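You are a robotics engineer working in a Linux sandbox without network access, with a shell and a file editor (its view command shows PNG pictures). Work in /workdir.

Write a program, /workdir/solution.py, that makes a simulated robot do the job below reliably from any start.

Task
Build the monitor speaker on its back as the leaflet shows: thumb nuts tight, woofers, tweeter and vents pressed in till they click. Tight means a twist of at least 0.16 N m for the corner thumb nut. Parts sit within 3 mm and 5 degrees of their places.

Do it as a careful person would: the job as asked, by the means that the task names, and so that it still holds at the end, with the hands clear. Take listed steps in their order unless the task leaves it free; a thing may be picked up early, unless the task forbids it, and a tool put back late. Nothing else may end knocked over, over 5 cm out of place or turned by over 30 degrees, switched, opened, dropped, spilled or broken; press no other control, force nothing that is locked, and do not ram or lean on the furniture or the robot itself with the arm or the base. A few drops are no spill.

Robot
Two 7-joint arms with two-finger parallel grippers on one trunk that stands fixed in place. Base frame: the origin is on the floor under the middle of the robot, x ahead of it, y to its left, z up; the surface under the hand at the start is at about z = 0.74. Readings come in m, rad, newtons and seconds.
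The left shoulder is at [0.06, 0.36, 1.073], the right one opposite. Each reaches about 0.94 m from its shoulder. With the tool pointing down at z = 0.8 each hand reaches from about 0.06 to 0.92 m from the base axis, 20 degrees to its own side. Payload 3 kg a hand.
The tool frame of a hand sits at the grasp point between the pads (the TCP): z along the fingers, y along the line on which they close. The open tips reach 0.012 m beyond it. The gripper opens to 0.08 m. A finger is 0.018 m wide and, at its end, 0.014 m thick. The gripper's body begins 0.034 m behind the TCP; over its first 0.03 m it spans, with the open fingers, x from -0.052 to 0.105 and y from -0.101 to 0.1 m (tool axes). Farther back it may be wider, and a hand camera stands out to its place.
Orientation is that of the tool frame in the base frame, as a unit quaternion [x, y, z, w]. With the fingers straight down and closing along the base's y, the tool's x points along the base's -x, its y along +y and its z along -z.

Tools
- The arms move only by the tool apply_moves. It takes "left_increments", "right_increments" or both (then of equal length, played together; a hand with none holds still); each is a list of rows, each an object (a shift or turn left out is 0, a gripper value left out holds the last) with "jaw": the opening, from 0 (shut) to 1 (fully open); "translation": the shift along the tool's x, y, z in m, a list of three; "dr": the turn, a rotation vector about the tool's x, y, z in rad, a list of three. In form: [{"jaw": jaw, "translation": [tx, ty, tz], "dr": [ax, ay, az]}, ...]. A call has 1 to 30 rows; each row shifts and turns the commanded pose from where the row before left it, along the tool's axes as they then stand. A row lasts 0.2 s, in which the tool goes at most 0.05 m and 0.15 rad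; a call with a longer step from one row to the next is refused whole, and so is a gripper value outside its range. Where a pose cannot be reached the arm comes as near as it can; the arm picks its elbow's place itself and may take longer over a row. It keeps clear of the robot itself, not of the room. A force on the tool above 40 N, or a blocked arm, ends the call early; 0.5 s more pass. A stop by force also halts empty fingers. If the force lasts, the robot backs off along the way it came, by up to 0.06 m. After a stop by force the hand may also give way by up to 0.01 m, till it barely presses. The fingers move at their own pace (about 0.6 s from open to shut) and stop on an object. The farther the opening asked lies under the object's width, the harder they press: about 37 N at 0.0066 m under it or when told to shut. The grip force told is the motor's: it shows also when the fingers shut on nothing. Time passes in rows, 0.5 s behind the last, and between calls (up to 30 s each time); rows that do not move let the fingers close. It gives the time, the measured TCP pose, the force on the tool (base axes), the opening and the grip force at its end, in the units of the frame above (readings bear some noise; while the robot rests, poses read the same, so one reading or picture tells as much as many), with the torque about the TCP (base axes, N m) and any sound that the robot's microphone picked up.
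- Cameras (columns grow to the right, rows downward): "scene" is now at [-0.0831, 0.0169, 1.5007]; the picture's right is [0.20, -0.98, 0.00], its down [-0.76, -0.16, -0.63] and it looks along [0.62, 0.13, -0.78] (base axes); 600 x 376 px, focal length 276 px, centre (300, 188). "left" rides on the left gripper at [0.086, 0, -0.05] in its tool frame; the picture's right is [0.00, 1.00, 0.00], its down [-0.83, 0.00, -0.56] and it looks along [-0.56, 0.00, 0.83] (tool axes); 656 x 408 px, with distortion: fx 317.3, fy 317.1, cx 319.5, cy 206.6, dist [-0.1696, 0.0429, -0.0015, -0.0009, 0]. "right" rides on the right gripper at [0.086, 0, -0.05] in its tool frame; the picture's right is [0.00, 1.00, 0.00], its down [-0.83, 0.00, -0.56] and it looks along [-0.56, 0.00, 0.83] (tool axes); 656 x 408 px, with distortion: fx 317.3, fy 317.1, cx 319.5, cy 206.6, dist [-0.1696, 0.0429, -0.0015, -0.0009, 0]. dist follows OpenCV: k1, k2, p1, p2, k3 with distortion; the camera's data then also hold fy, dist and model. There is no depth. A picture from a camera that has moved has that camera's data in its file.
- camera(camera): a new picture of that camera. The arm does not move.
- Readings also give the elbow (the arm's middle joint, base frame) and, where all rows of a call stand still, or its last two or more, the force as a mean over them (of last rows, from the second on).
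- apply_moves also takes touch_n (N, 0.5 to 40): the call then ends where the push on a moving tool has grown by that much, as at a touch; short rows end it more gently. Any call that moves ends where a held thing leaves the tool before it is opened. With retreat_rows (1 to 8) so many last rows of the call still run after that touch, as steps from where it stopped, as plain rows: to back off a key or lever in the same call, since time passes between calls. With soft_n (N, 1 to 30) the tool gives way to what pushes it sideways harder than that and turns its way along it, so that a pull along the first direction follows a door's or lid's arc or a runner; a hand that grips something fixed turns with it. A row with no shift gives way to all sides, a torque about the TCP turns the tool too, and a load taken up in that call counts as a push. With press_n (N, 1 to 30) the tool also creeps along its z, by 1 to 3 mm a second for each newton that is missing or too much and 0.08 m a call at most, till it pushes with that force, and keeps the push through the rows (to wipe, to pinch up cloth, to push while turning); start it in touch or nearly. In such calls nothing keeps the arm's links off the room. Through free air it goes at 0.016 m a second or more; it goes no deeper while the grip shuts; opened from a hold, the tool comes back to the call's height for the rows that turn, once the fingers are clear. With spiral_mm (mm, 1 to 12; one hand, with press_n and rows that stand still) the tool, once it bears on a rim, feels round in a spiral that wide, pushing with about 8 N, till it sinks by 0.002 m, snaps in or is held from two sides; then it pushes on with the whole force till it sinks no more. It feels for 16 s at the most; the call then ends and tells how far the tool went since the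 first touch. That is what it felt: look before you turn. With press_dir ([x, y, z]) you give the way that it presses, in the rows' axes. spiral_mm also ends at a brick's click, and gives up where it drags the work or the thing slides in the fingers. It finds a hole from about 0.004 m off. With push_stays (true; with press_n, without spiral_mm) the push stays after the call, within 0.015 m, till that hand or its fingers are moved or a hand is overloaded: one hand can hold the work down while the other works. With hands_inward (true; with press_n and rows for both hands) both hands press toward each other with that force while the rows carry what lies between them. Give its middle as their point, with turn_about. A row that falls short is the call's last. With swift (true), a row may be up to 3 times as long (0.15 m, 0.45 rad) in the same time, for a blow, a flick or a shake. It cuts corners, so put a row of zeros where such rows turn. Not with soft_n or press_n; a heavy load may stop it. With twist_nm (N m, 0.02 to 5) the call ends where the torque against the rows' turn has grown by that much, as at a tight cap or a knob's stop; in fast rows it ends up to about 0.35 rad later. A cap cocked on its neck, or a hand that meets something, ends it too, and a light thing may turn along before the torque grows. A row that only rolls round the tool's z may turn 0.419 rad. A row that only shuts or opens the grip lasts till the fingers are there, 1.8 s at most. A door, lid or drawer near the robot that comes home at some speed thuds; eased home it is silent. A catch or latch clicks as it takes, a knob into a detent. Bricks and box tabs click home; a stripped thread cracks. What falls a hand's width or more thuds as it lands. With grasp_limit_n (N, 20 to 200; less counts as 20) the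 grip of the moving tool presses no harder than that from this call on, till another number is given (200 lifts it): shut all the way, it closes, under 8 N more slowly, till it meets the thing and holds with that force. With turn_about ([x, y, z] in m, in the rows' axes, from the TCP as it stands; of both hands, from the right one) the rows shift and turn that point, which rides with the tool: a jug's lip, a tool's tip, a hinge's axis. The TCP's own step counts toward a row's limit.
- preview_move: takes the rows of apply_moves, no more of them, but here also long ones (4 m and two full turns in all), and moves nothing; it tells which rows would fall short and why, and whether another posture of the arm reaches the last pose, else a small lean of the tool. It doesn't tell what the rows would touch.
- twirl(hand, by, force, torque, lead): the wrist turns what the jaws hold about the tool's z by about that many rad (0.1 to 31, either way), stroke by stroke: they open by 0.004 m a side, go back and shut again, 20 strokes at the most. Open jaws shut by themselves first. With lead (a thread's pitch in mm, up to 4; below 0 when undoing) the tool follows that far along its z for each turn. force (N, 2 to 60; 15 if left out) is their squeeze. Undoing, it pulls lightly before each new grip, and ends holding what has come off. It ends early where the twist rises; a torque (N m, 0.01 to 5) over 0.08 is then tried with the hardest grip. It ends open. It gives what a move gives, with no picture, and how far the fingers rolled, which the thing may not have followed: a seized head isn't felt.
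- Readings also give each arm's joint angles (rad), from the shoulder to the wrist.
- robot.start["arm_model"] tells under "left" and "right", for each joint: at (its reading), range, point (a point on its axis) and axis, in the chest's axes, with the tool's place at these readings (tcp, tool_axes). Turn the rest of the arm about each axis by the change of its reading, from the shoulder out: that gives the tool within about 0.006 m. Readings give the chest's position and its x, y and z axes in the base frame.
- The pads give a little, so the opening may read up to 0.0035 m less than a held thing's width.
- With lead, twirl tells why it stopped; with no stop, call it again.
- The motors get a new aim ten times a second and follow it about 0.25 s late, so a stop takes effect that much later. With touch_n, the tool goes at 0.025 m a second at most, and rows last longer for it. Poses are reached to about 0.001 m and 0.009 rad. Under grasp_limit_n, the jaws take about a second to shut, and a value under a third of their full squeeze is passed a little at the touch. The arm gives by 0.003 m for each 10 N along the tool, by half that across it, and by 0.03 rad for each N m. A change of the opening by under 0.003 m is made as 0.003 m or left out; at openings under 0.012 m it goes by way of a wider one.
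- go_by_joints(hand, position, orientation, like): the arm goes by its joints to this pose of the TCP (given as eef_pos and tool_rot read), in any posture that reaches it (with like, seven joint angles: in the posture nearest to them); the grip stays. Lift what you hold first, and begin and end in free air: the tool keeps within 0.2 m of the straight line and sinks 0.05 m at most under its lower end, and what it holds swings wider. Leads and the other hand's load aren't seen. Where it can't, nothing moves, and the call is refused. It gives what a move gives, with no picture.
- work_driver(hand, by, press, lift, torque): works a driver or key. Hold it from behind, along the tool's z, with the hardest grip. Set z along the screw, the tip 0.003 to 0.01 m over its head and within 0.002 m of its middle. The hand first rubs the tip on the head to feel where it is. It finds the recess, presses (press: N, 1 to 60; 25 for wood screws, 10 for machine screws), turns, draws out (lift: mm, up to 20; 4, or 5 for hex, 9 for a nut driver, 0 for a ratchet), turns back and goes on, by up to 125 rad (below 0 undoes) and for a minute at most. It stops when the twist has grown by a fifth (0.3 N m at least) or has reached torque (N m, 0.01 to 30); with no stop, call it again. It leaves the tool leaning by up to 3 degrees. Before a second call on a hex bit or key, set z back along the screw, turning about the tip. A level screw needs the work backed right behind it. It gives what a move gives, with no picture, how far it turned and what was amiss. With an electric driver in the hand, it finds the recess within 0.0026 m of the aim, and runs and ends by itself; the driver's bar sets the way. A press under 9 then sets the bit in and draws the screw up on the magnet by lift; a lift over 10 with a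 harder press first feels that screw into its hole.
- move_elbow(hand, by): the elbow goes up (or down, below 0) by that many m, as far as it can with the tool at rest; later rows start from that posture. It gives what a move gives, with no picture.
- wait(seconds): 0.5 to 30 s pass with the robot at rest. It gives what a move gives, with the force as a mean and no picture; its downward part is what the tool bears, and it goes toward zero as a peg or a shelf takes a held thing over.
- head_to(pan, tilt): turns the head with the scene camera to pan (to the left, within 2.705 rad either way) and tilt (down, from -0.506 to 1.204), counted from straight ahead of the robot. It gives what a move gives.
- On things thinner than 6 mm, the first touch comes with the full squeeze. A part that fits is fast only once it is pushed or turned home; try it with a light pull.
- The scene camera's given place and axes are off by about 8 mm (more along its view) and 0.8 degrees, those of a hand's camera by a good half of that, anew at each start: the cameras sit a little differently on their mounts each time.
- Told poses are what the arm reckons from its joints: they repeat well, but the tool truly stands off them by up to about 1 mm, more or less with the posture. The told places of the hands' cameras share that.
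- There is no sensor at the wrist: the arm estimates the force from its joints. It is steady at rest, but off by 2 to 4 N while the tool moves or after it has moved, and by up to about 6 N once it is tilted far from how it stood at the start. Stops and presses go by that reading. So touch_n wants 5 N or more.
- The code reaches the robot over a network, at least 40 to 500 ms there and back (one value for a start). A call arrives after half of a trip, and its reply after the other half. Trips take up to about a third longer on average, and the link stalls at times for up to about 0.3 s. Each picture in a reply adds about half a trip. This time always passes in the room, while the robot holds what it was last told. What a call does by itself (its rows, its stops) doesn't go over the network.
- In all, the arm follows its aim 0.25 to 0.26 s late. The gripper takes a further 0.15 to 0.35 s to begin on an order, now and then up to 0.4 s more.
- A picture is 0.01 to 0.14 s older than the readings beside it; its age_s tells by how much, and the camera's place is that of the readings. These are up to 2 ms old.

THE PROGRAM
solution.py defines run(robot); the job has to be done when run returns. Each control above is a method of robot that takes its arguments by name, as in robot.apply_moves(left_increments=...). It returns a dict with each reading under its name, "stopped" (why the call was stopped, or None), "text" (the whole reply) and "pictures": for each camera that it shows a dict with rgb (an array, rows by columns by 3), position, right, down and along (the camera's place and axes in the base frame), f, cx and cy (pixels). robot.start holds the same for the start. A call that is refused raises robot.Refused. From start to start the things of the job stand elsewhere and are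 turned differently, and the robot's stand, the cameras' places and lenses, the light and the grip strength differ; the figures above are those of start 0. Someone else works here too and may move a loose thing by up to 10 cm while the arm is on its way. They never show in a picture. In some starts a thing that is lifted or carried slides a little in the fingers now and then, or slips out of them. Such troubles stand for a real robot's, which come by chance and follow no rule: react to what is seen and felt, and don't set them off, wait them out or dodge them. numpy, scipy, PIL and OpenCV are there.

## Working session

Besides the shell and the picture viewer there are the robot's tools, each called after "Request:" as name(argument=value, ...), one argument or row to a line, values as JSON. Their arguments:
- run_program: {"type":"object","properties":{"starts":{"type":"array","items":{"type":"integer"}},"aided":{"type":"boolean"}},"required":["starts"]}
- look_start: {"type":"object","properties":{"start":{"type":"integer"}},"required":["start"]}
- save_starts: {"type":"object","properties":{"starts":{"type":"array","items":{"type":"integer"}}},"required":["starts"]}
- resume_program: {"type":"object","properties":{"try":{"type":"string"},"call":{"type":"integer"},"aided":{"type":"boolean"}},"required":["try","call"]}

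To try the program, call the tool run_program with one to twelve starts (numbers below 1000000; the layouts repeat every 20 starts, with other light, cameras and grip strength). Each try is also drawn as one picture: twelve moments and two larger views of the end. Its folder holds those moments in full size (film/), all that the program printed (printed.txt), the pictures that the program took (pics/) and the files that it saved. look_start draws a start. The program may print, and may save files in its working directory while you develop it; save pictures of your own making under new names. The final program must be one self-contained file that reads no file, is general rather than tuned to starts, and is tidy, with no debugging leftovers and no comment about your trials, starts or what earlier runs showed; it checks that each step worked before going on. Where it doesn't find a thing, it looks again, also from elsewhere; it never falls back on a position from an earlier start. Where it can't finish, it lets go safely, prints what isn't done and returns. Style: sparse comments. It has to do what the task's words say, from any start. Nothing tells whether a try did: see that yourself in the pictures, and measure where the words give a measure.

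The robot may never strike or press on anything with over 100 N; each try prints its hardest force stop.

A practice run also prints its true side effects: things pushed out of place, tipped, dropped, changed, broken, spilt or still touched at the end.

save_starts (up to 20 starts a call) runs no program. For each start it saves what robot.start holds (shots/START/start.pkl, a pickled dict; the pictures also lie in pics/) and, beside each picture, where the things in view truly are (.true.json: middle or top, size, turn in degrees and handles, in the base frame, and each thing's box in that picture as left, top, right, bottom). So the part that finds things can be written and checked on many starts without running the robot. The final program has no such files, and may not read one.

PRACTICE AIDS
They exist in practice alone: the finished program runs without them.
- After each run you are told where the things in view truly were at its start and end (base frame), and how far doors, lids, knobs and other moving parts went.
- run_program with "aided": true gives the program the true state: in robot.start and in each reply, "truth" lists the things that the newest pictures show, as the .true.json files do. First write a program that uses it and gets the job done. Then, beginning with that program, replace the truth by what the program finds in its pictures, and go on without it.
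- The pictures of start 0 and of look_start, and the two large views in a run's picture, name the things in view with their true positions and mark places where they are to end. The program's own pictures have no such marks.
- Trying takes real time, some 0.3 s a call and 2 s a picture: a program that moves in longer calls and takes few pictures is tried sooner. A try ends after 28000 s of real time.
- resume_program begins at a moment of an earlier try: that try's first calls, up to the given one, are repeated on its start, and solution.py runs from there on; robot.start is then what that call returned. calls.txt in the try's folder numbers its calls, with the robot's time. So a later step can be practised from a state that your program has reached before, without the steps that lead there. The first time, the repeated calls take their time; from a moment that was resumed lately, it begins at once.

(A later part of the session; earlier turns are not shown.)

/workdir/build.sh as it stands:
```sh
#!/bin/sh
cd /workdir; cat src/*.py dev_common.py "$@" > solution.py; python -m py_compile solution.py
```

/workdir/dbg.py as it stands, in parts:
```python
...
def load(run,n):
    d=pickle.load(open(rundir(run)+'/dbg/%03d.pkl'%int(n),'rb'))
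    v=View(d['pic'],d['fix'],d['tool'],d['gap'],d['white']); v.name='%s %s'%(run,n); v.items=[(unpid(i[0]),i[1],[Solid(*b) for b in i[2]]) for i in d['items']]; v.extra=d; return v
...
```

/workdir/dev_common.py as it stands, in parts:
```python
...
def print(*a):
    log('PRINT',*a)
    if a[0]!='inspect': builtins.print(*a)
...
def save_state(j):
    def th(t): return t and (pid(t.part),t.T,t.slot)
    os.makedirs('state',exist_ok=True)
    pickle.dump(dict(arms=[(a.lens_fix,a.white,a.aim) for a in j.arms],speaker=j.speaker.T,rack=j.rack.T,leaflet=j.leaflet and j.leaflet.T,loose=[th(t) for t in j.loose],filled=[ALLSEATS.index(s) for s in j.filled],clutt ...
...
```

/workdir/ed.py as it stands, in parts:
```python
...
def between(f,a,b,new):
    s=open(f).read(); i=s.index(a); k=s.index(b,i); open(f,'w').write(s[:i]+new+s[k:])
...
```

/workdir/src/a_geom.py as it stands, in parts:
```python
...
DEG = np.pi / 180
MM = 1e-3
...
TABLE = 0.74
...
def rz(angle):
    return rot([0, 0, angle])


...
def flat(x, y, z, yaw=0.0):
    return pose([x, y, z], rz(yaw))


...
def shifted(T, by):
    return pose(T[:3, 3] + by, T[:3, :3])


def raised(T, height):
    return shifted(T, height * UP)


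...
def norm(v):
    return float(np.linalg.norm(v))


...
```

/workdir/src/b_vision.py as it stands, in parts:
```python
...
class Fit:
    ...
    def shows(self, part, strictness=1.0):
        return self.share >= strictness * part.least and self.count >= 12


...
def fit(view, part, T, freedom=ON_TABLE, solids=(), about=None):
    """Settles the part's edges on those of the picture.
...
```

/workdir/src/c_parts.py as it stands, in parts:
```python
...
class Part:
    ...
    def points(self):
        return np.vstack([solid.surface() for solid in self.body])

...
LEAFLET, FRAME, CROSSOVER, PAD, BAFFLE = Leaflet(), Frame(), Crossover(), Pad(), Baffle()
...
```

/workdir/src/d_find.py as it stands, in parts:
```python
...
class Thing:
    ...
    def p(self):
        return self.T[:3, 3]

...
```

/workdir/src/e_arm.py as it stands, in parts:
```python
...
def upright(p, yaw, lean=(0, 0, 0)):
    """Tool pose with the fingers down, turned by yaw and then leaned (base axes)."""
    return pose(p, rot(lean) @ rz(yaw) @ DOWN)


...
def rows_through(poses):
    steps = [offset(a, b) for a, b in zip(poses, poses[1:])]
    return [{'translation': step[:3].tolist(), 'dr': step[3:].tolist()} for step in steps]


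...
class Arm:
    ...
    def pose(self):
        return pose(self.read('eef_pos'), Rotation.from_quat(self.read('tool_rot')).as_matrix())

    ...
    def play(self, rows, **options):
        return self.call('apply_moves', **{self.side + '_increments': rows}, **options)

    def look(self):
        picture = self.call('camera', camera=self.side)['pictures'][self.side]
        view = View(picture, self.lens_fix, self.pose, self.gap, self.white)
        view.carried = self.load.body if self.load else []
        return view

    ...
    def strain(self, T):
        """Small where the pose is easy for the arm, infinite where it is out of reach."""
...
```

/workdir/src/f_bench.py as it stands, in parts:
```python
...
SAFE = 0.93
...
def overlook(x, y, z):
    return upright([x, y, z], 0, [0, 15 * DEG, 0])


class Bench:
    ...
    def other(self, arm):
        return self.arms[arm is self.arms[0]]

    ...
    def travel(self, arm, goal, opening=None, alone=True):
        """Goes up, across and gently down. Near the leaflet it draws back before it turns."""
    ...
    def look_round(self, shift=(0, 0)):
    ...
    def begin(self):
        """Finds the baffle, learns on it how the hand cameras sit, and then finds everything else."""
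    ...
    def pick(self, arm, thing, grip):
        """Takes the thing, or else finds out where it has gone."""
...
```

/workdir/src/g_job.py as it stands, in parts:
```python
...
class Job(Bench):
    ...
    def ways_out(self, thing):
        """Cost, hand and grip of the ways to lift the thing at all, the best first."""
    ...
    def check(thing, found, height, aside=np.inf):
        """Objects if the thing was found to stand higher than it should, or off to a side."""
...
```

```bash
cd /workdir && cat src/e_arm.py; cat dev_common.py; cat dev_x8.py
```

```text
# ---------------------------------------------------------------- arms

class Trouble(Exception):
    """A step went wrong."""


def upright(p, yaw, lean=(0, 0, 0)):
    """Tool pose with the fingers down, turned by yaw and then leaned (base axes)."""
    return pose(p, rot(lean) @ rz(yaw) @ DOWN)


def yaw_and_lean(T):
    axis = np.cross(-UP, T[:3, 2])
    lean = unit(axis) * np.arctan2(norm(axis), -T[2, 2])
    return yaw_of(rot(-lean) @ T[:3, :3] @ DOWN), lean


def rows_through(poses):
    steps = [offset(a, b) for a, b in zip(poses, poses[1:])]
    return [{'translation': step[:3].tolist(), 'dr': step[3:].tolist()} for step in steps]


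def rolling(angle):
    n = int(abs(angle) / 0.41) + 1
    return [{'dr': [0, 0, angle / n]}] * n


def swaying(sway, n, grow=1.0):
    """Small offsets of the tool that sweep the play of a part over its seat, from and to rest."""
    k = np.arange(1, n + 1)
    size = grow * np.minimum(1, np.minimum(k, n - k) / 3)
    periods = (6.5, 6.5, 10) if sway[0] == sway[1] else (11, 6, 8.5)
    x, y, turn = (size * a * np.sin(2 * np.pi * k / period + phase)
                  for a, period, phase in zip(sway, periods, (np.pi / 2, 0, 0)))
    return [spot(*values) for values in zip(x, y, 0 * k, turn)]


class Arm:
    REACH, INNER, WRIST, TOOL = 0.775, 0.305, 150 * DEG, 0.24
    POSTURE = [-0.78, -0.5, 0, 2.6, 0, 1, -0.78]

    def __init__(self, robot, readings, side):
        self.robot, self.readings, self.side = robot, readings, side
        self.sign = 1 if side == 'left' else -1
        self.shoulder = np.array([0.06, 0.36 * self.sign])
        self.home = upright([0.3, 0.6 * self.sign, 1.05], 0)
        self.lens_fix, self.white = np.eye(4), None
        self.aim = self.pose
        self.load = self.grip = None
        self.clicks, self.unreached = 0, []

    def read(self, name):
        return self.readings[f'{self.side}_{name}']

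    @property
    def pose(self):
        return pose(self.read('eef_pos'), Rotation.from_quat(self.read('tool_rot')).as_matrix())

    @property
    def gap(self):
        return self.read('finger_gap')

    @property
    def hand(self):
        return [solid.moved(self.pose) for solid in HAND_BODY + fingers(self.gap)]

    def over(self, goal):
        return self.pose[2, 3] - goal[2, 3]

    def holds(self, grip):
        if self.read('finger_force') <= 1.5:
            self.readings.update(self.robot.wait(seconds=0.5), stopped=self.readings['stopped'])
        return 3 * MM < self.gap < grip.width + 3 * MM and self.read('finger_force') > 1.5

    def call(self, control, **arguments):
        try:
            reply = getattr(self.robot, control)(**arguments)
        except self.robot.Refused as refusal:
            raise Trouble(f'{control} was refused: {refusal}')
        self.readings.update(reply)
        self.clicks += 'snap' in reply['text']
        if self.load:
            self.load.T = self.pose @ inv(self.grip.T)
            if not self.holds(self.grip):
                lost, self.load, self.aim = self.load, None, self.pose
                lost.T = flat(*lost.p[:2], TABLE, yaw_of(lost.T)) @ lost.part.rest
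                raise Trouble(f'the {lost.part.name} slipped out of the fingers')
        return reply

    def play(self, rows, **options):
        return self.call('apply_moves', **{self.side + '_increments': rows}, **options)

    def look(self):
        picture = self.call('camera', camera=self.side)['pictures'][self.side]
        view = View(picture, self.lens_fix, self.pose, self.gap, self.white)
        view.carried = self.load.body if self.load else []
        return view

    @property
    def twist(self):
        """The upper arm's roll. It creeps as the arm works, until the wrist runs out of turn."""
        return abs(self.read('joint angles')[2])

    def lift_elbow(self):
        if self.twist > 0.5:
            with suppress(Trouble):
                self.call('move_elbow', hand=self.side, by=0.3)

    def unwind(self):
        if self.twist > 0.4 and not self.load:
            with suppress(Trouble):
                self.call('go_by_joints', hand=self.side, position=self.home[:3, 3].tolist(),
                          orientation=Rotation.from_matrix(self.home[:3, :3]).as_quat().tolist(), like=self.POSTURE)
                self.aim = self.pose

    def wrist_point(self, T):
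        return T[:2, 3] - self.TOOL * T[:2, 2]

    def stretch(self, T):
        return norm(self.wrist_point(T) - self.shoulder) + 0.09 * tilt_of(T) ** 2

    def wrist(self, p, yaw):
        """The last joint's turn away from the middle of its range."""
        d = p[:2] - self.shoulder
        return wrap(yaw - np.arctan2(d[1], d[0]) + self.sign * 45 * DEG)

    def strain(self, T):
        """Small where the pose is easy for the arm, infinite where it is out of reach."""
        stretch, wrist = self.stretch(T), abs(self.wrist(T[:3, 3], yaw_and_lean(T)[0]))
        if not self.INNER < stretch < self.REACH or wrist > self.WRIST or self.wrist_point(T)[0] < 0.2:
            return np.inf
        if any(norm(T[:2, 3] - U[:2, 3]) < 0.02 and norm(offset(T, U)[3:]) < 0.5 for U in self.unreached):
            return np.inf
        return (wrist / self.WRIST) ** 2 + ramp(stretch, 0.68, self.REACH) + ramp(stretch, 0.34, self.INNER)

    def path(self, start, goal, step):
        """Poses from start to goal that keep off the shoulder and turn the way that the wrist allows."""
        (yaw0, lean0), (yaw1, lean1) = yaw_and_lean(start), yaw_and_lean(goal)
        p0, p1 = start[:3, 3], goal[:3, 3]
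        turn = wrap(yaw1 - yaw0)
        if abs(turn) > 0.3 or norm(p1 - p0) > 0.05:
            swing = wrap(self.wrist(p0, 0) - self.wrist(p1, 0))
            turn = self.wrist(p1, yaw1) - self.wrist(p0, yaw0) + swing
        angle = abs(turn) + norm(lean1 - lean0)
        n = int(np.ceil(max(norm(p1 - p0) / step, angle / min(0.14, 10 * step), 1)))
        poses = [upright(p0 + t * (p1 - p0), yaw0 + t * turn, lean0 + t * (lean1 - lean0))
                 for t in np.linspace(0, 1, n + 1)]
        spokes = [self.wrist_point(T) - self.shoulder for T in poses]
        least = min(self.INNER, norm(spokes[0]), norm(spokes[-1]))
        poses = [shifted(T, [*unit(d) * max(0, least - norm(d)), 0]) for T, d in zip(poses, spokes)]
        if any(norm(offset(a, b)[:3]) > 0.049 for a, b in zip(poses, poses[1:])):
            return self.path(start, goal, 0.8 * step)
        return poses[1:]

    def move(self, *goals, step=0.045, opening=None, **options):
        """Goes through the goals, and tells whether it got there without a stop."""
        poses = [self.aim]
        for goal in goals:
            poses += self.path(poses[-1], goal, step)
        rows = rows_through(poses)
        if opening is not None:
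            rows[0]['jaw'] = min(opening / 0.08, 1)
        for i in range(0, len(rows), 30):
            stopped = self.play(rows[i:i + 30], **options)['stopped']
            if stopped:
                break
        off = offset(poses[-1], self.pose)
        arrived = not stopped and norm(off[:3]) < 5 * MM and norm(off[3:]) < 0.03
        self.aim = poses[-1] if arrived else self.pose
        return arrived

    def go(self, goal, **options):
        """The force reading is rough while the arm moves, so one stop is not yet an obstacle."""
        if not self.move(goal, **options) and not self.move(goal, **{**options, 'touch_n': 9}):
            self.unreached += [] if self.readings['stopped'] or self.twist > 1 else [goal]
            raise Trouble(f'the {self.side} arm did not get where it was sent')

    def rise(self, height):
        self.go(raised(self.aim, height), step=0.015)

    def settle(self, goal):
        """Goes to the goal and works off what the joints' friction leaves of the way."""
        self.go(goal, touch_n=12)
        for _ in range(3):
            off = offset(goal, self.pose)
            if norm(off[:2]) < 0.45 * MM and abs(off[5]) < 0.004:
                break
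            self.aim = nudge(goal, off / 2)
            self.go(goal)

    def lower(self, goal, force=7):
        """Goes down onto the goal, or until it touches. Gives the height that is left."""
        for _ in range(3):
            before = self.over(goal)
            self.move(goal, step=0.005, touch_n=force)
            if not 2.5 * MM < self.over(goal) < before - 1 * MM:
                break
        return self.over(goal)

    def press(self, force, offsets, **options):
        reply = self.play(rows_through([np.eye(4), *offsets]), press_n=force, **options)
        self.aim = self.pose
        return reply

    def roll(self, angle, before=(), **options):
        """Turns about the fingers' axis, clockwise from above, after the rows given."""
        self.play([*before, *rolling(angle), {}, {}], **options)
        self.aim = nudge(self.aim, [0, 0, 0, 0, 0, angle])

    def stroke(self, angle, force):
        """Opens, turns back by the angle, grips and turns on with a slight push. Tells whether it has hold."""
        self.aim = nudge(self.aim, [0, 0, 0, 0, 0, -angle])
        self.roll(angle, [{'jaw': 0.38}, {'translation': [0, 0, -1 * MM]}, *rolling(-angle), {'jaw': 0},
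                          {'translation': [0, 0, 1 * MM]}], grasp_limit_n=force)
        return self.gap > 15 * MM

    def meets_twist(self, torque):
        """Whether what is between the fingers resists a turn with that torque."""
        reply = self.call('twirl', hand=self.side, by=0.6, force=40, torque=torque)
        self.aim = self.pose
        return 'rose to the torque' in reply['text']

    def jaw(self, opening, **options):
        if self.play([{'jaw': min(opening / 0.08, 1)}], **options)['stopped']:
            self.aim = self.pose

    def take(self, thing, grip):
        x, _, z = offset(thing.T @ grip.T, self.pose)[:3]
        self.play([{'jaw': 0}, *[{}] * (5 if thing.part.soft else 0)], grasp_limit_n=20 if thing.part.soft else 200)
        if not self.holds(grip):
            self.jaw(grip.opening)
            raise Trouble(f'the fingers missed the {thing.part.name}')
        self.load, self.grip = thing, grip.at(nudge(grip.T, [x, 0, z, 0, 0, 0]))

    def release(self):
        thing, self.load = self.load, None
        self.jaw(self.grip.width + 10 * MM)
        return thing


import pickle,os,time,traceback,builtins
np.set_printoptions(precision=2,suppress=True,linewidth=170)
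LOG=open('log.txt','w'); NPIC=[0]; NCALL=[0]; JOB=[None]; QUIET=[0]
def log(*a): builtins.print(*a,file=LOG,flush=True)
def print(*a):
    log('PRINT',*a)
    if a[0]!='inspect': builtins.print(*a)
def pstr(T): return '%s %s'%((T[:3,3]*1e3).round(1),(rotvec(T[:3,:3])/DEG).round(1))
def pid(p): return ('speaker',[ALLSEATS.index(s) for s in p.filled]) if isinstance(p,Speaker) else ('rack',[(b.T,b.half) for b in p.solids]) if isinstance(p,Rack) else ('pad',p.block.half[:2]*1e3) if isinstance(p,Pad) and p is not PAD else [k for k,v in globals().items() if v is p and k.isupper()][0]
ALLSEATS=[s for st in STEPS for s in st]
def keep(view,item=None):
    os.makedirs('dbg',exist_ok=True)
    if not hasattr(view,'n'):
        NPIC[0]+=1; view.n=NPIC[0]; view.items=[]
    if item: view.items.append((pid(item[0]),item[1],[(b.T,b.half,b.round) for b in item[2]]))
    pickle.dump(dict(pic=view.pic,fix=inv(view.told)@view.T,tool=view.tool,gap=view.gap,white=view.white,items=view.items[-3:],side=view.side),open('dbg/%03d.pkl'%view.n,'wb'))
    return view.n
_call=Arm.call
def call(a,control,**k):
    NCALL[0]+=1
    try: r=_call(a,control,**k)
    except Trouble as t: log('  #%d'%NCALL[0],control,'TROUBLE',t,a.pose[:3,3]*1e3,a.readings['text'].split('head pan')[-1][22:].replace('\n','|')); raise
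    if control=='camera': a.lastpic=r['pictures'][a.side]
    else:
        extra=r['text'].split('head pan')[-1].split('\n',1)[1:]; extra=extra[0].replace('\n',' | ') if extra else ''
        extra=extra.replace('; the commanded pose now lies on the row\'s line, as far along as the tool got','').replace('the force on the tool changed by as much as was asked','TOUCH')
        import re; extra=re.sub(r'stops so far.*? N( \| )?','',extra).replace('; the commanded pose is now the measured one','').replace(' (left hand)','').replace(' (right hand)','')
        n=len(k.get(a.side+'_increments',()))
        log('  #%d %.0fs'%(NCALL[0],r['t']),a.side[0],control if not n else 'x%d'%n,' '.join('%s=%.3g'%(x[:5],y) for x,y in k.items() if isinstance(y,(int,float))),(a.pose[:3,3]*1e3).round(1),'%.1f'%(yaw_and_lean(a.pose)[0]/DEG),np.round(a.read('force')),'g%.1f %.0fN'%(a.gap*1e3,a.read('finger_force')),'m%.2f'%a.read('moment')[2],'J%.1f,%.1f'%(a.read('joint angles')[2],a.read('joint angles')[4]),extra)
    return r
Arm.call=call
_look=Arm.look
def look(a):
    v=_look(a); v.pic=a.lastpic; v.gap=a.gap; v.side=a.side; keep(v); return v
Arm.look=look
_locate,_held=locate,locate_held
def locate(view,part,T,radius=0.008,turn=0.0,freedom=ON_TABLE,solids=()):
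    f=_locate(view,part,T,radius,turn,freedom,solids)
    if not QUIET[0]: log(' loc',keep(view,(part,f.T,solids)),part.name,(f.T[:3,3]-T[:3,3])*1e3,rotvec(f.T[:3,:3]@T[:3,:3].T)/DEG,'%.2f n%d'%(f.share,f.count))
    return f
def locate_held(view,part,T,tool,freedom,solids=()):
    f=_held(view,part,T,tool,freedom,solids)
    log(' held',keep(view,(part,f.T,solids)),part.name,pstr(inv(tool)@f.T@inv(T)@tool),'%.2f n%d'%(f.share,f.count)); return f
_find=Plan.find
def find(s,part,count=1):
    QUIET[0]=1; r=_find(s,part,count); QUIET[0]=0
    log(' find',part.name,count,[(T[:2,3].round(3).tolist(),round(yaw_of(T)/DEG)) for T in r]); return r
Plan.find=find
def save_state(j):
    def th(t): return t and (pid(t.part),t.T,t.slot)
    os.makedirs('state',exist_ok=True)
    pickle.dump(dict(arms=[(a.lens_fix,a.white,a.aim) for a in j.arms],speaker=j.speaker.T,rack=j.rack.T,leaflet=j.leaflet and j.leaflet.T,loose=[th(t) for t in j.loose],filled=[ALLSEATS.index(s) for s in j.filled],clutter=j.clutter,room=j.room),open('state/%d.pkl'%NCALL[0],'wb'))
def traced(cls,name):
    f=getattr(cls,name)
    def g(s,*a,**k):
        if name=='fill': save_state(s); log('======',NCALL[0],a[0].part.name,a[0].T[:2,3]*1e3)
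        else: log('--',name,*[x.side if isinstance(x,Arm) else x.part.name if isinstance(x,Thing) else '' for x in a])
        r=f(s,*a,**k)
        if name in('watch','sway_down','calibrate'): log('   ->',r*1e3 if name=='watch' else r,pstr(inv(s.speaker.T)@a[0].load.T) if name!='calibrate' else pstr(a[0].lens_fix))
        return r
    setattr(cls,name,g)
for n in 'fill pick relay hand_over approach aim_at sway_down watch tighten inspect press_home look_for survey set_down calibrate'.split(): traced(Job,n)
RESUME=None
_begin=Job.begin
def begin(j):
    if not RESUME: return _begin(j)
    d=pickle.load(open('/workdir/runs/%s/state/%d.pkl'%RESUME,'rb')); NCALL[0]=RESUME[1]
    for a,x in zip(j.arms,d['arms']): a.lens_fix,a.white,a.aim=x
    j.filled=[ALLSEATS[i] for i in d['filled']]; j.speaker=Thing(Speaker(j.filled),d['speaker']); j.rack=Thing(Rack([]),d['rack'])
    j.leaflet=None if d['leaflet'] is None else Thing(LEAFLET,d['leaflet']); j.loose=[Thing(globals()[p],T,s) for p,T,s in d['loose']]; j.clutter,j.room=d['clutter'],d['room']
    f=Job.fill; Job.fill=lambda s,seat: None if seat in s.filled else f(s,seat)
Job.begin=begin
_run=run
def run(robot):
    t=time.time()
    try: _run(robot)
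    except Exception: log(traceback.format_exc()); builtins.print(traceback.format_exc()[-600:])
    log('real %.0f'%(time.time()-t))
RESUME=('027_start123',68)
def run(robot):
    j=Job(robot); j.begin(); a=j.arms[1]
    pad=min((t for t in j.loose if t.part is PAD),key=lambda t:t.p[0]); home=pad.T.copy()
    seat=min(STEPS[1],key=lambda s:j.place(s)[0,3])
    G=PAD.grips[:2],PAD.grips[4:],PAD.grips[2:4]
    for k in (0,1,2,1,0,1,2,1,0,1,0,1):
        try:
            gs=G[k%3]; g=min(gs,key=lambda g:j.best_turn(a,seat,g,pad)[0]+a.strain(pad.T@g.T))
            if not j.pick(a,pad,g): continue
            try: j.mount(a,seat)
            except Trouble as t: builtins.print(k,t)
            g=min(G[0],key=lambda g:a.strain(pad.T@g.T))
            if not a.load and not j.pick(a,pad,g): continue
            j.set_down(a,min((home@spot(yaw=y) for y in (0,180)),key=lambda T:a.strain(T@a.grip.T)))
        except Trouble as t: builtins.print(k,'outer',t)
```

```bash
cd /workdir && cat t_s3.py; grep -l "slipped out" runs/*/log.txt | while read f; do echo $f; grep -n "TROUBLE.*slipped" $f | cut -c1-220; done; ls runs | wc -l; cat ed.py; cat dbg.py; cat t_m1.py
```

```text
import glob,re,sys
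for f in sorted(glob.glob('runs/*/log.txt')):
    if f[5:8]<sys.argv[1]: continue
    L=open(f).read().split('\n'); n=0; t0=0; stop=False
    for i,l in enumerate(L):
        if 'x1 grasp=200' in l and 'g3' not in l[-12:] or 'x1 grasp=200' in l and ' 0N' not in l: n+=1; t0=i; stop='stopped' in l
        if 'TROUBLE' in l and 'slipped' in l and not(stop and i==t0+1):
            print(f[5:17],'lift',n,'calls since grip',sum('#' in x for x in L[t0:i]),l.split('TROUBLE')[1][:130], '| from', re.search(r'\[.*?\]',L[t0]).group())
runs/017_start56/log.txt
341:  #279 apply_moves TROUBLE the damping pad slipped out of the fingers [ 560.3 -166.5  794.7] ]
runs/018_start47/log.txt
163:  #118 apply_moves TROUBLE the damping pad slipped out of the fingers [521.2 257.6 793.6] ]
runs/018_start50/log.txt
158:  #113 apply_moves TROUBLE the damping pad slipped out of the fingers [481.9 379.2 930.4] 
runs/020_start101/log.txt
166:  #122 apply_moves TROUBLE the damping pad slipped out of the fingers [622.7  53.4 799.9] |stopped in row 2 (left hand): the held thing left the tool; the commanded pose is now the measured one
runs/020_start104/log.txt
76:  #54 apply_moves TROUBLE the crossover board slipped out of the fingers [ 438.1 -144.   916. ] |stopped in row 4 (left hand): the held thing left the tool; the commanded pose is now the measured one
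runs/020_start105/log.txt
125:  #91 apply_moves TROUBLE the damping pad slipped out of the fingers [462.8 384.9 929.7] 
runs/020_start109/log.txt
660:  #456 apply_moves TROUBLE the short side board slipped out of the fingers [598.  171.2 894.1] |stopped in row 1 (left hand): the held thing left the tool; the commanded pose is now the measured one
runs/024_start110/log.txt
161:  #112 apply_moves TROUBLE the long side board slipped out of the fingers [614.6 436.5 842.5] 
runs/024_start112/log.txt
123:  #88 apply_moves TROUBLE the damping pad slipped out of the fingers [611.2 -20.  811.2] ]|stops so far: 1, the hardest at 40 N
220:  #160 apply_moves TROUBLE the damping pad slipped out of the fingers [354.5 280.6 794.5] ]|stops so far: 1, the hardest at 40 N
230:  #168 apply_moves TROUBLE the damping pad slipped out of the fingers [354.7 280.6 795.2] ]|stops so far: 1, the hardest at 40 N
runs/024_start113/log.txt
163:  #119 apply_moves TROUBLE the damping pad slipped out of the fingers [421.8 -49.8 794.2] 
runs/024_start116/log.txt
433:  #305 apply_moves TROUBLE the thumb nut slipped out of the fingers [606.8 -61.1 963.4] |stopped in row 8 (right hand): the held thing left the tool; the commanded pose is now the measured one
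runs/027_start120/log.txt
69:  #53 apply_moves TROUBLE the crossover board slipped out of the fingers [596.8 145.3 929.6] |heard: thud
runs/027_start122/log.txt
408:  #279 apply_moves TROUBLE the front baffle slipped out of the fingers [346.9  54.8 925.9] ]|stopped in row 3 (left hand): the held thing left the tool; the commanded pose is now the measured one
runs/027_start123/log.txt
125:  #83 apply_moves TROUBLE the damping pad slipped out of the fingers [454.7 178.4 789.1] ]
170:  #116 apply_moves TROUBLE the damping pad slipped out of the fingers [619.5 134.3 789.6] ]
runs/027_start125/log.txt
142:  #100 apply_moves TROUBLE the damping pad slipped out of the fingers [796.4 341.5 896.8] 
71
def sub(f,a,b):
    s=open(f).read(); assert s.count(a)==1,(f,s.count(a),a); open(f,'w').write(s.replace(a,b))
def between(f,a,b,new):
    s=open(f).read(); i=s.index(a); k=s.index(b,i); open(f,'w').write(s[:i]+new+s[k:])
A,B,C,D,E,F,G=['/workdir/src/'+n+'.py' for n in 'a_geom b_vision c_parts d_find e_arm f_bench g_job'.split()]
from lib import *
ALLSEATS=[s for st in STEPS for s in st]
def unpid(p):
    if isinstance(p,str): return globals()[p]
    if p[0]=='pad': return Pad(*p[1])
    if p[0]=='speaker': return Speaker([ALLSEATS[i] for i in p[1]])
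    r=Rack([]); r.solids=[Solid(*b) for b in p[1]]; return r
def rundir(run): return glob.glob('/workdir/runs/%s*'%run)[0]
def load(run,n):
    d=pickle.load(open(rundir(run)+'/dbg/%03d.pkl'%int(n),'rb'))
    v=View(d['pic'],d['fix'],d['tool'],d['gap'],d['white']); v.name='%s %s'%(run,n); v.items=[(unpid(i[0]),i[1],[Solid(*b) for b in i[2]]) for i in d['items']]; v.extra=d; return v
if __name__=='__main__':
    # dbg.py run cols scale [run/]n[r][:crop] ...
    ims=[]
    if os.path.exists('v/a.png'): os.remove('v/a.png')
    for a in sys.argv[4:]:
        n,*c=a.split(':'); crop=None; run=sys.argv[1]
        if '/' in n: run,n=n.split('/')
        v=load(run,n.rstrip('r'))
        if c: crop=eval(c[0])
        ims.append(label(draw(v,[] if n.endswith('r') else v.items,crop,float(sys.argv[3])),v.name))
    sheet(ims,int(sys.argv[2]))
from dbg import *
class FakeRobot:
    start=pickle.load(open('shots/0/start.pkl','rb'))
def restore(run,call=None):
    fs=sorted(glob.glob(rundir(run)+'/state/*.pkl'),key=lambda f:int(f.split('/')[-1][:-4]))
    d=pickle.load(open(fs[0] if call is None else rundir(run)+'/state/%d.pkl'%call,'rb')); j=Job(FakeRobot)
    for a,x in zip(j.arms,d['arms']): a.lens_fix,a.white,a.aim=x
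    j.filled=[ALLSEATS[i] for i in d['filled']]; j.speaker=Thing(Speaker(j.filled),d['speaker'])
    j.leaflet=None if d['leaflet'] is None else Thing(LEAFLET,d['leaflet']); j.loose=[Thing(globals()[p],T,s) for p,T,s in d['loose']]; j.clutter,j.room=d['clutter'],d['room']
    j.rack=Thing(Rack([(t.part,t.slot) for t in j.loose if t.slot is not None]),d['rack']); j.name=run
    return j
def views_of(j,run,ns):
    V=[]
    for n in ns:
        v=load(run,n); a=j.arms[v.extra['side']=='right']; v.T=v.told@a.lens_fix; v.white=a.white; V.append((a,v))
    return V
if __name__=='__main__':
    run='024_start118'; j=restore(run); V=views_of(j,run,range(1,9))
    P=Plan([v for a,v in V],j.solids(*[t for t in j.loose if t.part in(LYING_VENT,NUT)]))
    for s,T in P.matches(LYING_VENT,6):
        f=P.confirm(LYING_VENT,T); print(round(s,2),T[:2,3],f.share,f.count)
    seen,t=P.tints(12); im=np.dstack([t['black'],t['black'],seen*1.0])[100:300,280:480]
    cv2.imwrite('v/a.png',cv2.resize((im*255).astype(np.uint8),None,fx=3,fy=3,interpolation=0))
```

```bash
cd /workdir && python -c "
import json,glob
f=sorted(glob.glob('shots/0/pics/*.true.json'))
d=json.load(open(f[1]))
print(f, type(d))
for t in (d if isinstance(d,list) else d.get('things',d))[:30]: print(str(t)[:260])
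"; cat lib.py | head -60; cat cut.sh
```

```text
['shots/0/pics/000_left.true.json', 'shots/0/pics/000_right.true.json', 'shots/0/pics/000_scene.true.json'] <class 'dict'>
{'name': 'speaker frame', 'centre': [0.597, 0.145, 0.792], 'size': [0.23, 0.12, 0.105], 'yaw': -88.0, 'tilt': 0, 'foot_top_z': [0.74, 0.845], 'box': [528, -14, 661, 157]}
{'name': 'crossover board', 'centre': [0.411, -0.139, 0.75], 'size': [0.05, 0.072, 0.021], 'yaw': -90.0, 'tilt': 0, 'foot_top_z': [0.74, 0.761]}
{'name': 'damping pad', 'centre': [0.418, 0.45, 0.755], 'size': [0.048, 0.056, 0.03], 'yaw': -132.0, 'tilt': 0, 'foot_top_z': [0.74, 0.77]}
{'name': 'damping pad', 'centre': [0.455, 0.349, 0.755], 'size': [0.048, 0.056, 0.03], 'yaw': -44.0, 'tilt': 0, 'foot_top_z': [0.74, 0.77]}
{'name': 'long side board', 'centre': [0.612, 0.385, 0.783], 'size': [0.196, 0.006, 0.07], 'yaw': -90.0, 'tilt': 0, 'foot_top_z': [0.748, 0.818]}
{'name': 'long side board', 'centre': [0.657, 0.385, 0.783], 'size': [0.196, 0.006, 0.07], 'yaw': -90.0, 'tilt': 0, 'foot_top_z': [0.748, 0.818]}
{'name': 'short side board', 'centre': [0.567, 0.443, 0.783], 'size': [0.087, 0.006, 0.07], 'yaw': -90.0, 'tilt': 0, 'foot_top_z': [0.748, 0.818]}
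{'name': 'short side board', 'centre': [0.567, 0.327, 0.783], 'size': [0.087, 0.006, 0.07], 'yaw': -90.0, 'tilt': 0, 'foot_top_z': [0.748, 0.818]}
{'name': 'front baffle', 'centre': [0.457, 0.13, 0.758], 'size': [0.23, 0.12, 0.009], 'yaw': -90.0, 'tilt': 0, 'foot_top_z': [0.754, 0.763]}
{'name': 'corner thumb nut', 'centre': [0.552, -0.276, 0.747], 'size': [0.022, 0.022, 0.014], 'yaw': 38.0, 'tilt': 0, 'foot_top_z': [0.74, 0.754], 'box': [207, -25, 240, 4]}
{'name': 'corner thumb nut', 'centre': [0.451, -0.292, 0.747], 'size': [0.022, 0.022, 0.014], 'yaw': 34.0, 'tilt': 0, 'foot_top_z': [0.74, 0.754]}
{'name': 'corner thumb nut', 'centre': [0.367, 0.045, 0.747], 'size': [0.022, 0.022, 0.014], 'yaw': 25.0, 'tilt': 0, 'foot_top_z': [0.74, 0.754]}
{'name': 'corner thumb nut', 'centre': [0.43, -0.037, 0.747], 'size': [0.022, 0.022, 0.014], 'yaw': -29.0, 'tilt': 0, 'foot_top_z': [0.74, 0.754]}
{'name': 'tweeter', 'centre': [0.738, 0.262, 0.752], 'size': [0.036, 0.036, 0.024], 'yaw': 12.0, 'tilt': 0, 'foot_top_z': [0.74, 0.764]}
{'name': 'bass vent', 'centre': [0.6, -0.017, 0.751], 'size': [0.025, 0.025, 0.038], 'yaw': -67.0, 'tilt': 82, 'foot_top_z': [0.736, 0.766], 'box': [491, 32, 546, 76]}
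{'name': 'bass vent', 'centre': [0.622, -0.183, 0.751], 'size': [0.025, 0.025, 0.038], 'yaw': 139.0, 'tilt': 82, 'foot_top_z': [0.736, 0.766], 'box': [313, 48, 359, 98]}
import glob,pickle,os,sys
for f in sorted(glob.glob('/workdir/src/*.py')): exec(compile(open(f).read(),f,'exec'))
np.set_printoptions(precision=2,suppress=True,linewidth=170)
DATA=sorted(glob.glob('/workdir/runs/00[67]_*/data.pkl'))
def draw(view,items,crop=None,sc=3,gamma=0.7):
    """items: list of (part,T[,solids])"""
    im=(255*(view.rgb/255)**gamma).astype(np.uint8)
    U=[placed_edges(view,it[0],it[1],it[2] if len(it)>2 else ())[1] for it in items]
    allu=np.vstack(U) if U else np.zeros((0,2))
    if crop is None: x0,y0,x1,y1=0,0,*view.size
    elif np.isscalar(crop):
        c=((allu.min(0)+allu.max(0))/2).astype(int) if len(allu) else view.size//2
        x0,y0=np.clip(c-crop//2,0,view.size-crop); x1,y1=x0+crop,y0+crop
    else: x0,y0,x1,y1=crop
    im=cv2.resize(im[y0:y1,x0:x1],None,fx=sc,fy=sc,interpolation=cv2.INTER_CUBIC)
    for k,u in enumerate(U):
        for p in u: cv2.circle(im,tuple(np.round(((p-[x0,y0]+.5)*sc-.5)*16).astype(int)),14,[(255,0,0),(0,255,0),(255,0,255),(0,255,255)][k%4],-1,cv2.LINE_AA,4)
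    return im
def sheet(ims,cols,name='v/a.png'):
    H=max(i.shape[0] for i in ims);W=max(i.shape[1] for i in ims)
    ims=[cv2.copyMakeBorder(i,0,H-i.shape[0],0,W-i.shape[1],0) for i in ims]
    while len(ims)%cols: ims.append(0*ims[0])
    cv2.imwrite('/workdir/'+name,np.vstack([np.hstack(ims[i:i+cols]) for i in range(0,len(ims),cols)])[:,:,::-1])
def label(im,t):
    cv2.putText(im,t,(3,13),0,0.45,(255,255,0),1); return im
def truth(d,name): return [t for t in d['truth'] if t['name']==name]
def dataset(f):
    d=pickle.load(open(f,'rb')); fx=pickle.load(open(f.replace('data.pkl','fix.pkl'),'rb'))
    d['name']=f.split('/')[-2][9:]
    for v in d['views']: v['view']=View(v['pic'],fx[v['side']],v['tool'],v['gap'],fx.get(v['side']+'_white'))
    return d
def old(n,side):
    d=pickle.load(open('/workdir/runs/'+n+'.pkl','rb')); st=d['st']
    tool=pose(st[side+'_eef_pos'],Rotation.from_quat(st[side+'_tool_rot']).as_matrix())
    return View(d['pic'],pickle.load(open('/workdir/fix0.pkl','rb'))[side],tool,st[side+'_finger_gap'])
#!/bin/sh
# cut.sh run from to
sed -n "$2,$3p" runs/*$1/log.txt | sed 's/stops so far[^|]*|\?//; s/; the commanded pose.*//; s/(the readings are from after the stop)//; s/  */ /g' | cut -c1-${4:-170}
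```

```bash
cd /workdir && cat > e1.py <<'EOF'
from ed import *
between(G,"        view, solids = watcher.look(), self.speaker.solids + self.other(watcher).hand","    def press_home",'''        view, solids = watcher.look(), self.speaker.solids + self.other(watcher).hand
        fits = [fit(view, board.part, raised(board.T, z), (1, 1, 3, 0.1, 3, 0.1), solids, board.T)
                for z in np.arange(0, 40, 2) * MM]
        found = max(fits, key=lambda found: found.count)
        if found.share > 0.85 and not fits[0].shows(board.part):
            self.check(board, found, 5 * MM)

''')
EOF
python e1.py
cat > dev_x9.py <<'EOF'
def run(robot):
    j=Job(robot); j.begin(); out=[]
    rs=np.random.RandomState(int(j.speaker.p[0]*1e4))
    def drop(a,xy,moving):
        t=a.load; u=rz(rs.uniform(0,6.3))@[1,0,0]*moving
        T=pose([*xy,SAFE],a.aim[:3,:3])
        if a.strain(T)==np.inf: T=min((pose(T[:3,3],rz(y*DEG)@T[:3,:3]) for y in range(0,360,20)),key=a.strain)
        j.travel(a,shifted(T,-0.11*u)); a.load=None
        P=[a.aim]+[shifted(T,k*u) for k in (-0.08,-0.05,-0.02,0.01)]
        rows=rows_through(P); rows[0]['jaw']=min(1,(a.grip.width+0.008)/0.08)
        r=a.play(rows); a.aim=a.pose
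        V=[]
        for side in (-0.06,0.06):
            g=overlook(np.clip(xy[0]-0.03,0.36,0.62),np.clip(xy[1]+side,-0.5,0.5),1.0)
            if a.strain(g)<np.inf: j.travel(a,g,0.08); V.append(a.look().n)
        tr=[x for x in a.readings.get('truth',[]) if t.part.name in x['name']]
        tr=min(tr,key=lambda x:norm(np.array(x['centre'][:2])-xy)) if tr else None
        builtins.print(t.part.name,moving,V,tr and (((np.array(tr['centre'][:2])-xy)*1e3).round(),tr['centre'][2],tr['tilt']))
        out.append((t.part.name,xy,V,tr)); pickle.dump(out,open('drops.pkl','wb'))
        if tr: t.T=flat(*tr['centre'][:2],TABLE,tr['yaw']*DEG)@t.part.rest
    save_state(j)
    for t in sorted(j.loose,key=lambda t:isinstance(t.part,Board)):
        if t.part is BAFFLE: continue
        try:
            c,a,g=j.ways_out(t)[0]
            if c==np.inf or not j.pick(a,t,g): continue
            xy=t.p[:2].copy()
            if isinstance(t.part,Board):
                R=[r for r in j.room if 0.33<r[0]<0.65 and a.strain(upright([*r[:2],0.9],0))<np.inf]
                P=j.points(t); xy=max(R,key=lambda r:min(r[2]+0.03,np.hypot(*(P[:,:2]-r[:2]).T).min()))[:2]
            drop(a,xy,rs.randint(2))
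        except Exception as e: builtins.print(t.part.name,repr(e)); a.load=None
    j.look_round()
EOF
./build.sh dev_x9.py
```

```text
(no output)
```

Request:
run_program(
  starts=[129,121],
  aided=true,
)

```text
start 129: the program ran to its end; ended at 696 s after 385 calls; force stops 0; side effects: mon vent0 on the floor; picture: runs/031_start129/film.png
truly, at the start (base frame, m): speaker frame middle [0.612, 0.069, 0.792], turned -87.0 degrees; crossover board middle [0.654, -0.215, 0.75], turned 80.0 degrees; damping pad middle [0.547, 0.435, 0.755], turned -177.0 degrees; damping pad middle [0.499, 0.353, 0.755], turned 116.0 degrees; long side board middle [0.703, 0.32, 0.783], turned -105.0 degrees; long side board middle [0.747, 0.309, 0.783], turned -105.0 degrees; short side board middle [0.674, 0.388, 0.783], turned -105.0 degrees; short side board middle [0.645, 0.276, 0.783], turned -105.0 degrees; front baffle middle [0.442, 0.112, 0.758], turned -96.0 degrees; corner thumb nut middle [0.458, -0.141, 0.747], turned -96.0 degrees; corner thumb nut middle [0.731, -0.323, 0.747], turned 116.0 degrees; corner thumb nut middle [0.375, -0.12, 0.747], turned 51.0 degrees; corner thumb nut middle [0.671, -0.091, 0.747], turned 127.0 degrees; tweeter middle [0.736, -0.089, 0.752], turned -37.0 degrees; bass vent middle [0.398, -0.192, 0.751], turned 3.0 degrees; bass vent middle [0.656, -0.318, 0.751], turned -140.0 degrees
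truly, at the end (base frame, m): speaker frame middle [0.612, 0.069, 0.792], turned -87.0 degrees; crossover board middle [0.654, -0.215, 0.75], turned 80.0 degrees; damping pad middle [0.596, 0.422, 0.755], turned -176.0 degrees; damping pad middle [0.427, 0.388, 0.755], turned 116.0 degrees; long side board middle [0.695, 0.322, 0.783], turned -105.0 degrees; long side board middle [0.38, -0.282, 0.743], turned -87.0 degrees; short side board middle [0.666, 0.39, 0.783], turned -105.0 degrees; short side board middle [0.43, -0.301, 0.748], turned -106.0 degrees; front baffle middle [0.442, 0.112, 0.758], turned -96.0 degrees; corner thumb nut middle [0.458, -0.141, 0.747], turned -96.0 degrees; corner thumb nut middle [0.731, -0.323, 0.747], turned 116.0 degrees; corner thumb nut middle [0.375, -0.12, 0.747], turned 51.0 degrees; corner thumb nut middle [0.671, -0.091, 0.747], turned 127.0 degrees; tweeter middle [0.747, -0.088, 0.752], turned -37.0 degrees; bass vent middle [0.456, -0.442, 0.751], turned 73.0 degrees; woofer middle [0.447, -0.214, 0.759], turned 153.0 degrees
woofer 0 [33, 34] None
crossover board 0 [36, 37] (array([ 0., -0.]), 0.75, 0)
damping pad 1 [39, 40] (array([-72.,  35.]), 0.755, 0)
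damping pad 1 [42, 43] (array([ 48., -12.]), 0.755, 0)
tweeter 0 [45, 46] (array([8., 2.]), 0.752, 0)
bass vent 1 [48, 49] (array([-43.,  73.]), 0.011, 82)
bass vent 0 [51, 52] (array([-187., -113.]), 0.751, 83)
long side board 1 [98] (array([-20.,  38.]), 0.743, 90)
long side board AttributeError("'Board' object has no attribute 'level'")
short side board AttributeError("'Board' object has no attribute 'level'")
short side board 1 [106] (array([30., 19.]), 0.748, 85)

start 121: the program ran to its end; ended at 653 s after 325 calls; force stops 0; side effects: oct green was pushed out of place; mon long0 was dropped, not set down; mon crossover was dropped, not set down; mon woofer1 was dropped, not set down; mon long1 was dropped, not set down; mon woofer0 was dropped, not set down; picture: runs/031_start121/film.png
truly, at the start (base frame, m): speaker frame middle [0.623, 0.116, 0.792], turned -92.0 degrees; crossover board middle [0.49, -0.04, 0.75], turned -168.0 degrees; damping pad middle [0.409, 0.466, 0.755], turned -172.0 degrees; damping pad middle [0.414, 0.367, 0.755], turned -94.0 degrees; long side board middle [0.567, 0.388, 0.783], turned -66.0 degrees; long side board middle [0.609, 0.406, 0.783], turned -66.0 degrees; short side board middle [0.503, 0.423, 0.783], turned -66.0 degrees; short side board middle [0.549, 0.317, 0.783], turned -66.0 degrees; front baffle middle [0.457, 0.13, 0.758], turned -90.0 degrees; corner thumb nut middle [0.412, -0.183, 0.747], turned -137.0 degrees; corner thumb nut middle [0.45, -0.295, 0.747], turned -77.0 degrees; corner thumb nut middle [0.384, -0.118, 0.747], turned -84.0 degrees; corner thumb nut middle [0.452, -0.113, 0.747], turned 20.0 degrees; tweeter middle [0.736, -0.18, 0.752], turned 55.0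 degrees; bass vent middle [0.663, -0.229, 0.751], turned -112.0 degrees; bass vent middle [0.567, -0.236, 0.751], turned -135.0 degrees
truly, at the end (base frame, m): speaker frame middle [0.623, 0.116, 0.792], turned -92.0 degrees; crossover board middle [0.446, -0.068, 0.75], turned -167.0 degrees; damping pad middle [0.415, 0.467, 0.755], turned -171.0 degrees; damping pad middle [0.415, 0.369, 0.755], turned -94.0 degrees; long side board middle [0.613, -0.116, 0.759], turned -74.0 degrees; long side board middle [0.441, -0.204, 0.754], turned -29.0 degrees; short side board middle [0.441, -0.35, 0.751], turned -62.0 degrees; short side board middle [0.381, -0.261, 0.775], turned -66.0 degrees; front baffle middle [0.457, 0.13, 0.758], turned -90.0 degrees; corner thumb nut middle [0.451, -0.294, 0.747], turned -77.0 degrees; corner thumb nut middle [0.366, -0.082, 0.747], turned 142.0 degrees; tweeter middle [0.76, -0.154, 0.756], turned 32.0 degrees; bass vent middle [0.674, -0.256, 0.751], turned -33.0 degrees; bass vent middle [0.564, -0.386, 0.751], turned -179.0 degrees; woofer middle [0.755, 0.326, 0.759], turned -159.0 degrees; woofer middle [0.695, -0.073, 0.759], turned -128.0 degrees
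woofer 0 [18, 19] None
woofer 0 [21, 22] None
crossover board 1 [24, 25] (array([-43., -26.]), 0.75, 0)
damping pad 0 [27, 28] (array([2., 2.]), 0.755, 0)
damping pad 0 [30, 31] (array([7., 2.]), 0.755, 0)
tweeter 1 [33, 34] (array([25., 27.]), 0.756, 75)
bass vent 1 [36, 37] (array([110.,  21.]), 0.751, 82)
bass vent 0 [39, 40] (array([0., 1.]), 0.751, 82)
thumb nut 1 [42, 43] (array([ 56., -20.]), 0.747, 0)
thumb nut 0 [45, 46] (array([0., 1.]), 0.747, 0)
thumb nut 1 [48, 49] (array([-14., -22.]), 0.747, 0)
thumb nut 0 [51, 52] (array([0., 0.]), 0.747, 0)
long side board 1 [54] (array([-59.,  16.]), 0.754, 90)
long side board 1 [56] (array([-7., 24.]), 0.759, 118)
short side board Trouble('the left arm did not get where it was sent')
short side board 0 [59] (array([ 1., -1.]), 0.775, 0)
```

```bash
cd /workdir && python dbg.py 031_start121 3 0.8 33r 54r 56r 59r 031_start129/98r 031_start129/106r; grep -n "thumb nut" runs/031_start129/log.txt | head
```

```text
97: find thumb nut 4 [([0.375, -0.12], 2), ([0.458, -0.14], 4), ([0.731, -0.325], 0), ([0.671, -0.092], -2)]
222:-- pick left thumb nut 
227: loc 53 thumb nut [0. 0. 0.] [0. 0. 0.] 0.00 n0
228: loc 53 thumb nut [0. 0. 0.] [0. 0. 0.] 0.00 n0
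229:-- look_for left thumb nut
233: find thumb nut 1 []
256: find thumb nut 4 [([0.457, -0.142], 0), ([0.671, -0.093], -14), ([0.375, -0.12], 2), ([0.731, -0.325], 5)]
257:-- pick left thumb nut 
262: loc 64 thumb nut [ 0.3 -1.1  0. ] [0. 0. 0.] 0.00 n0
263: loc 64 thumb nut [ 1.5 -1.5  0. ] [0. 0. 0.] 0.00 n0
```

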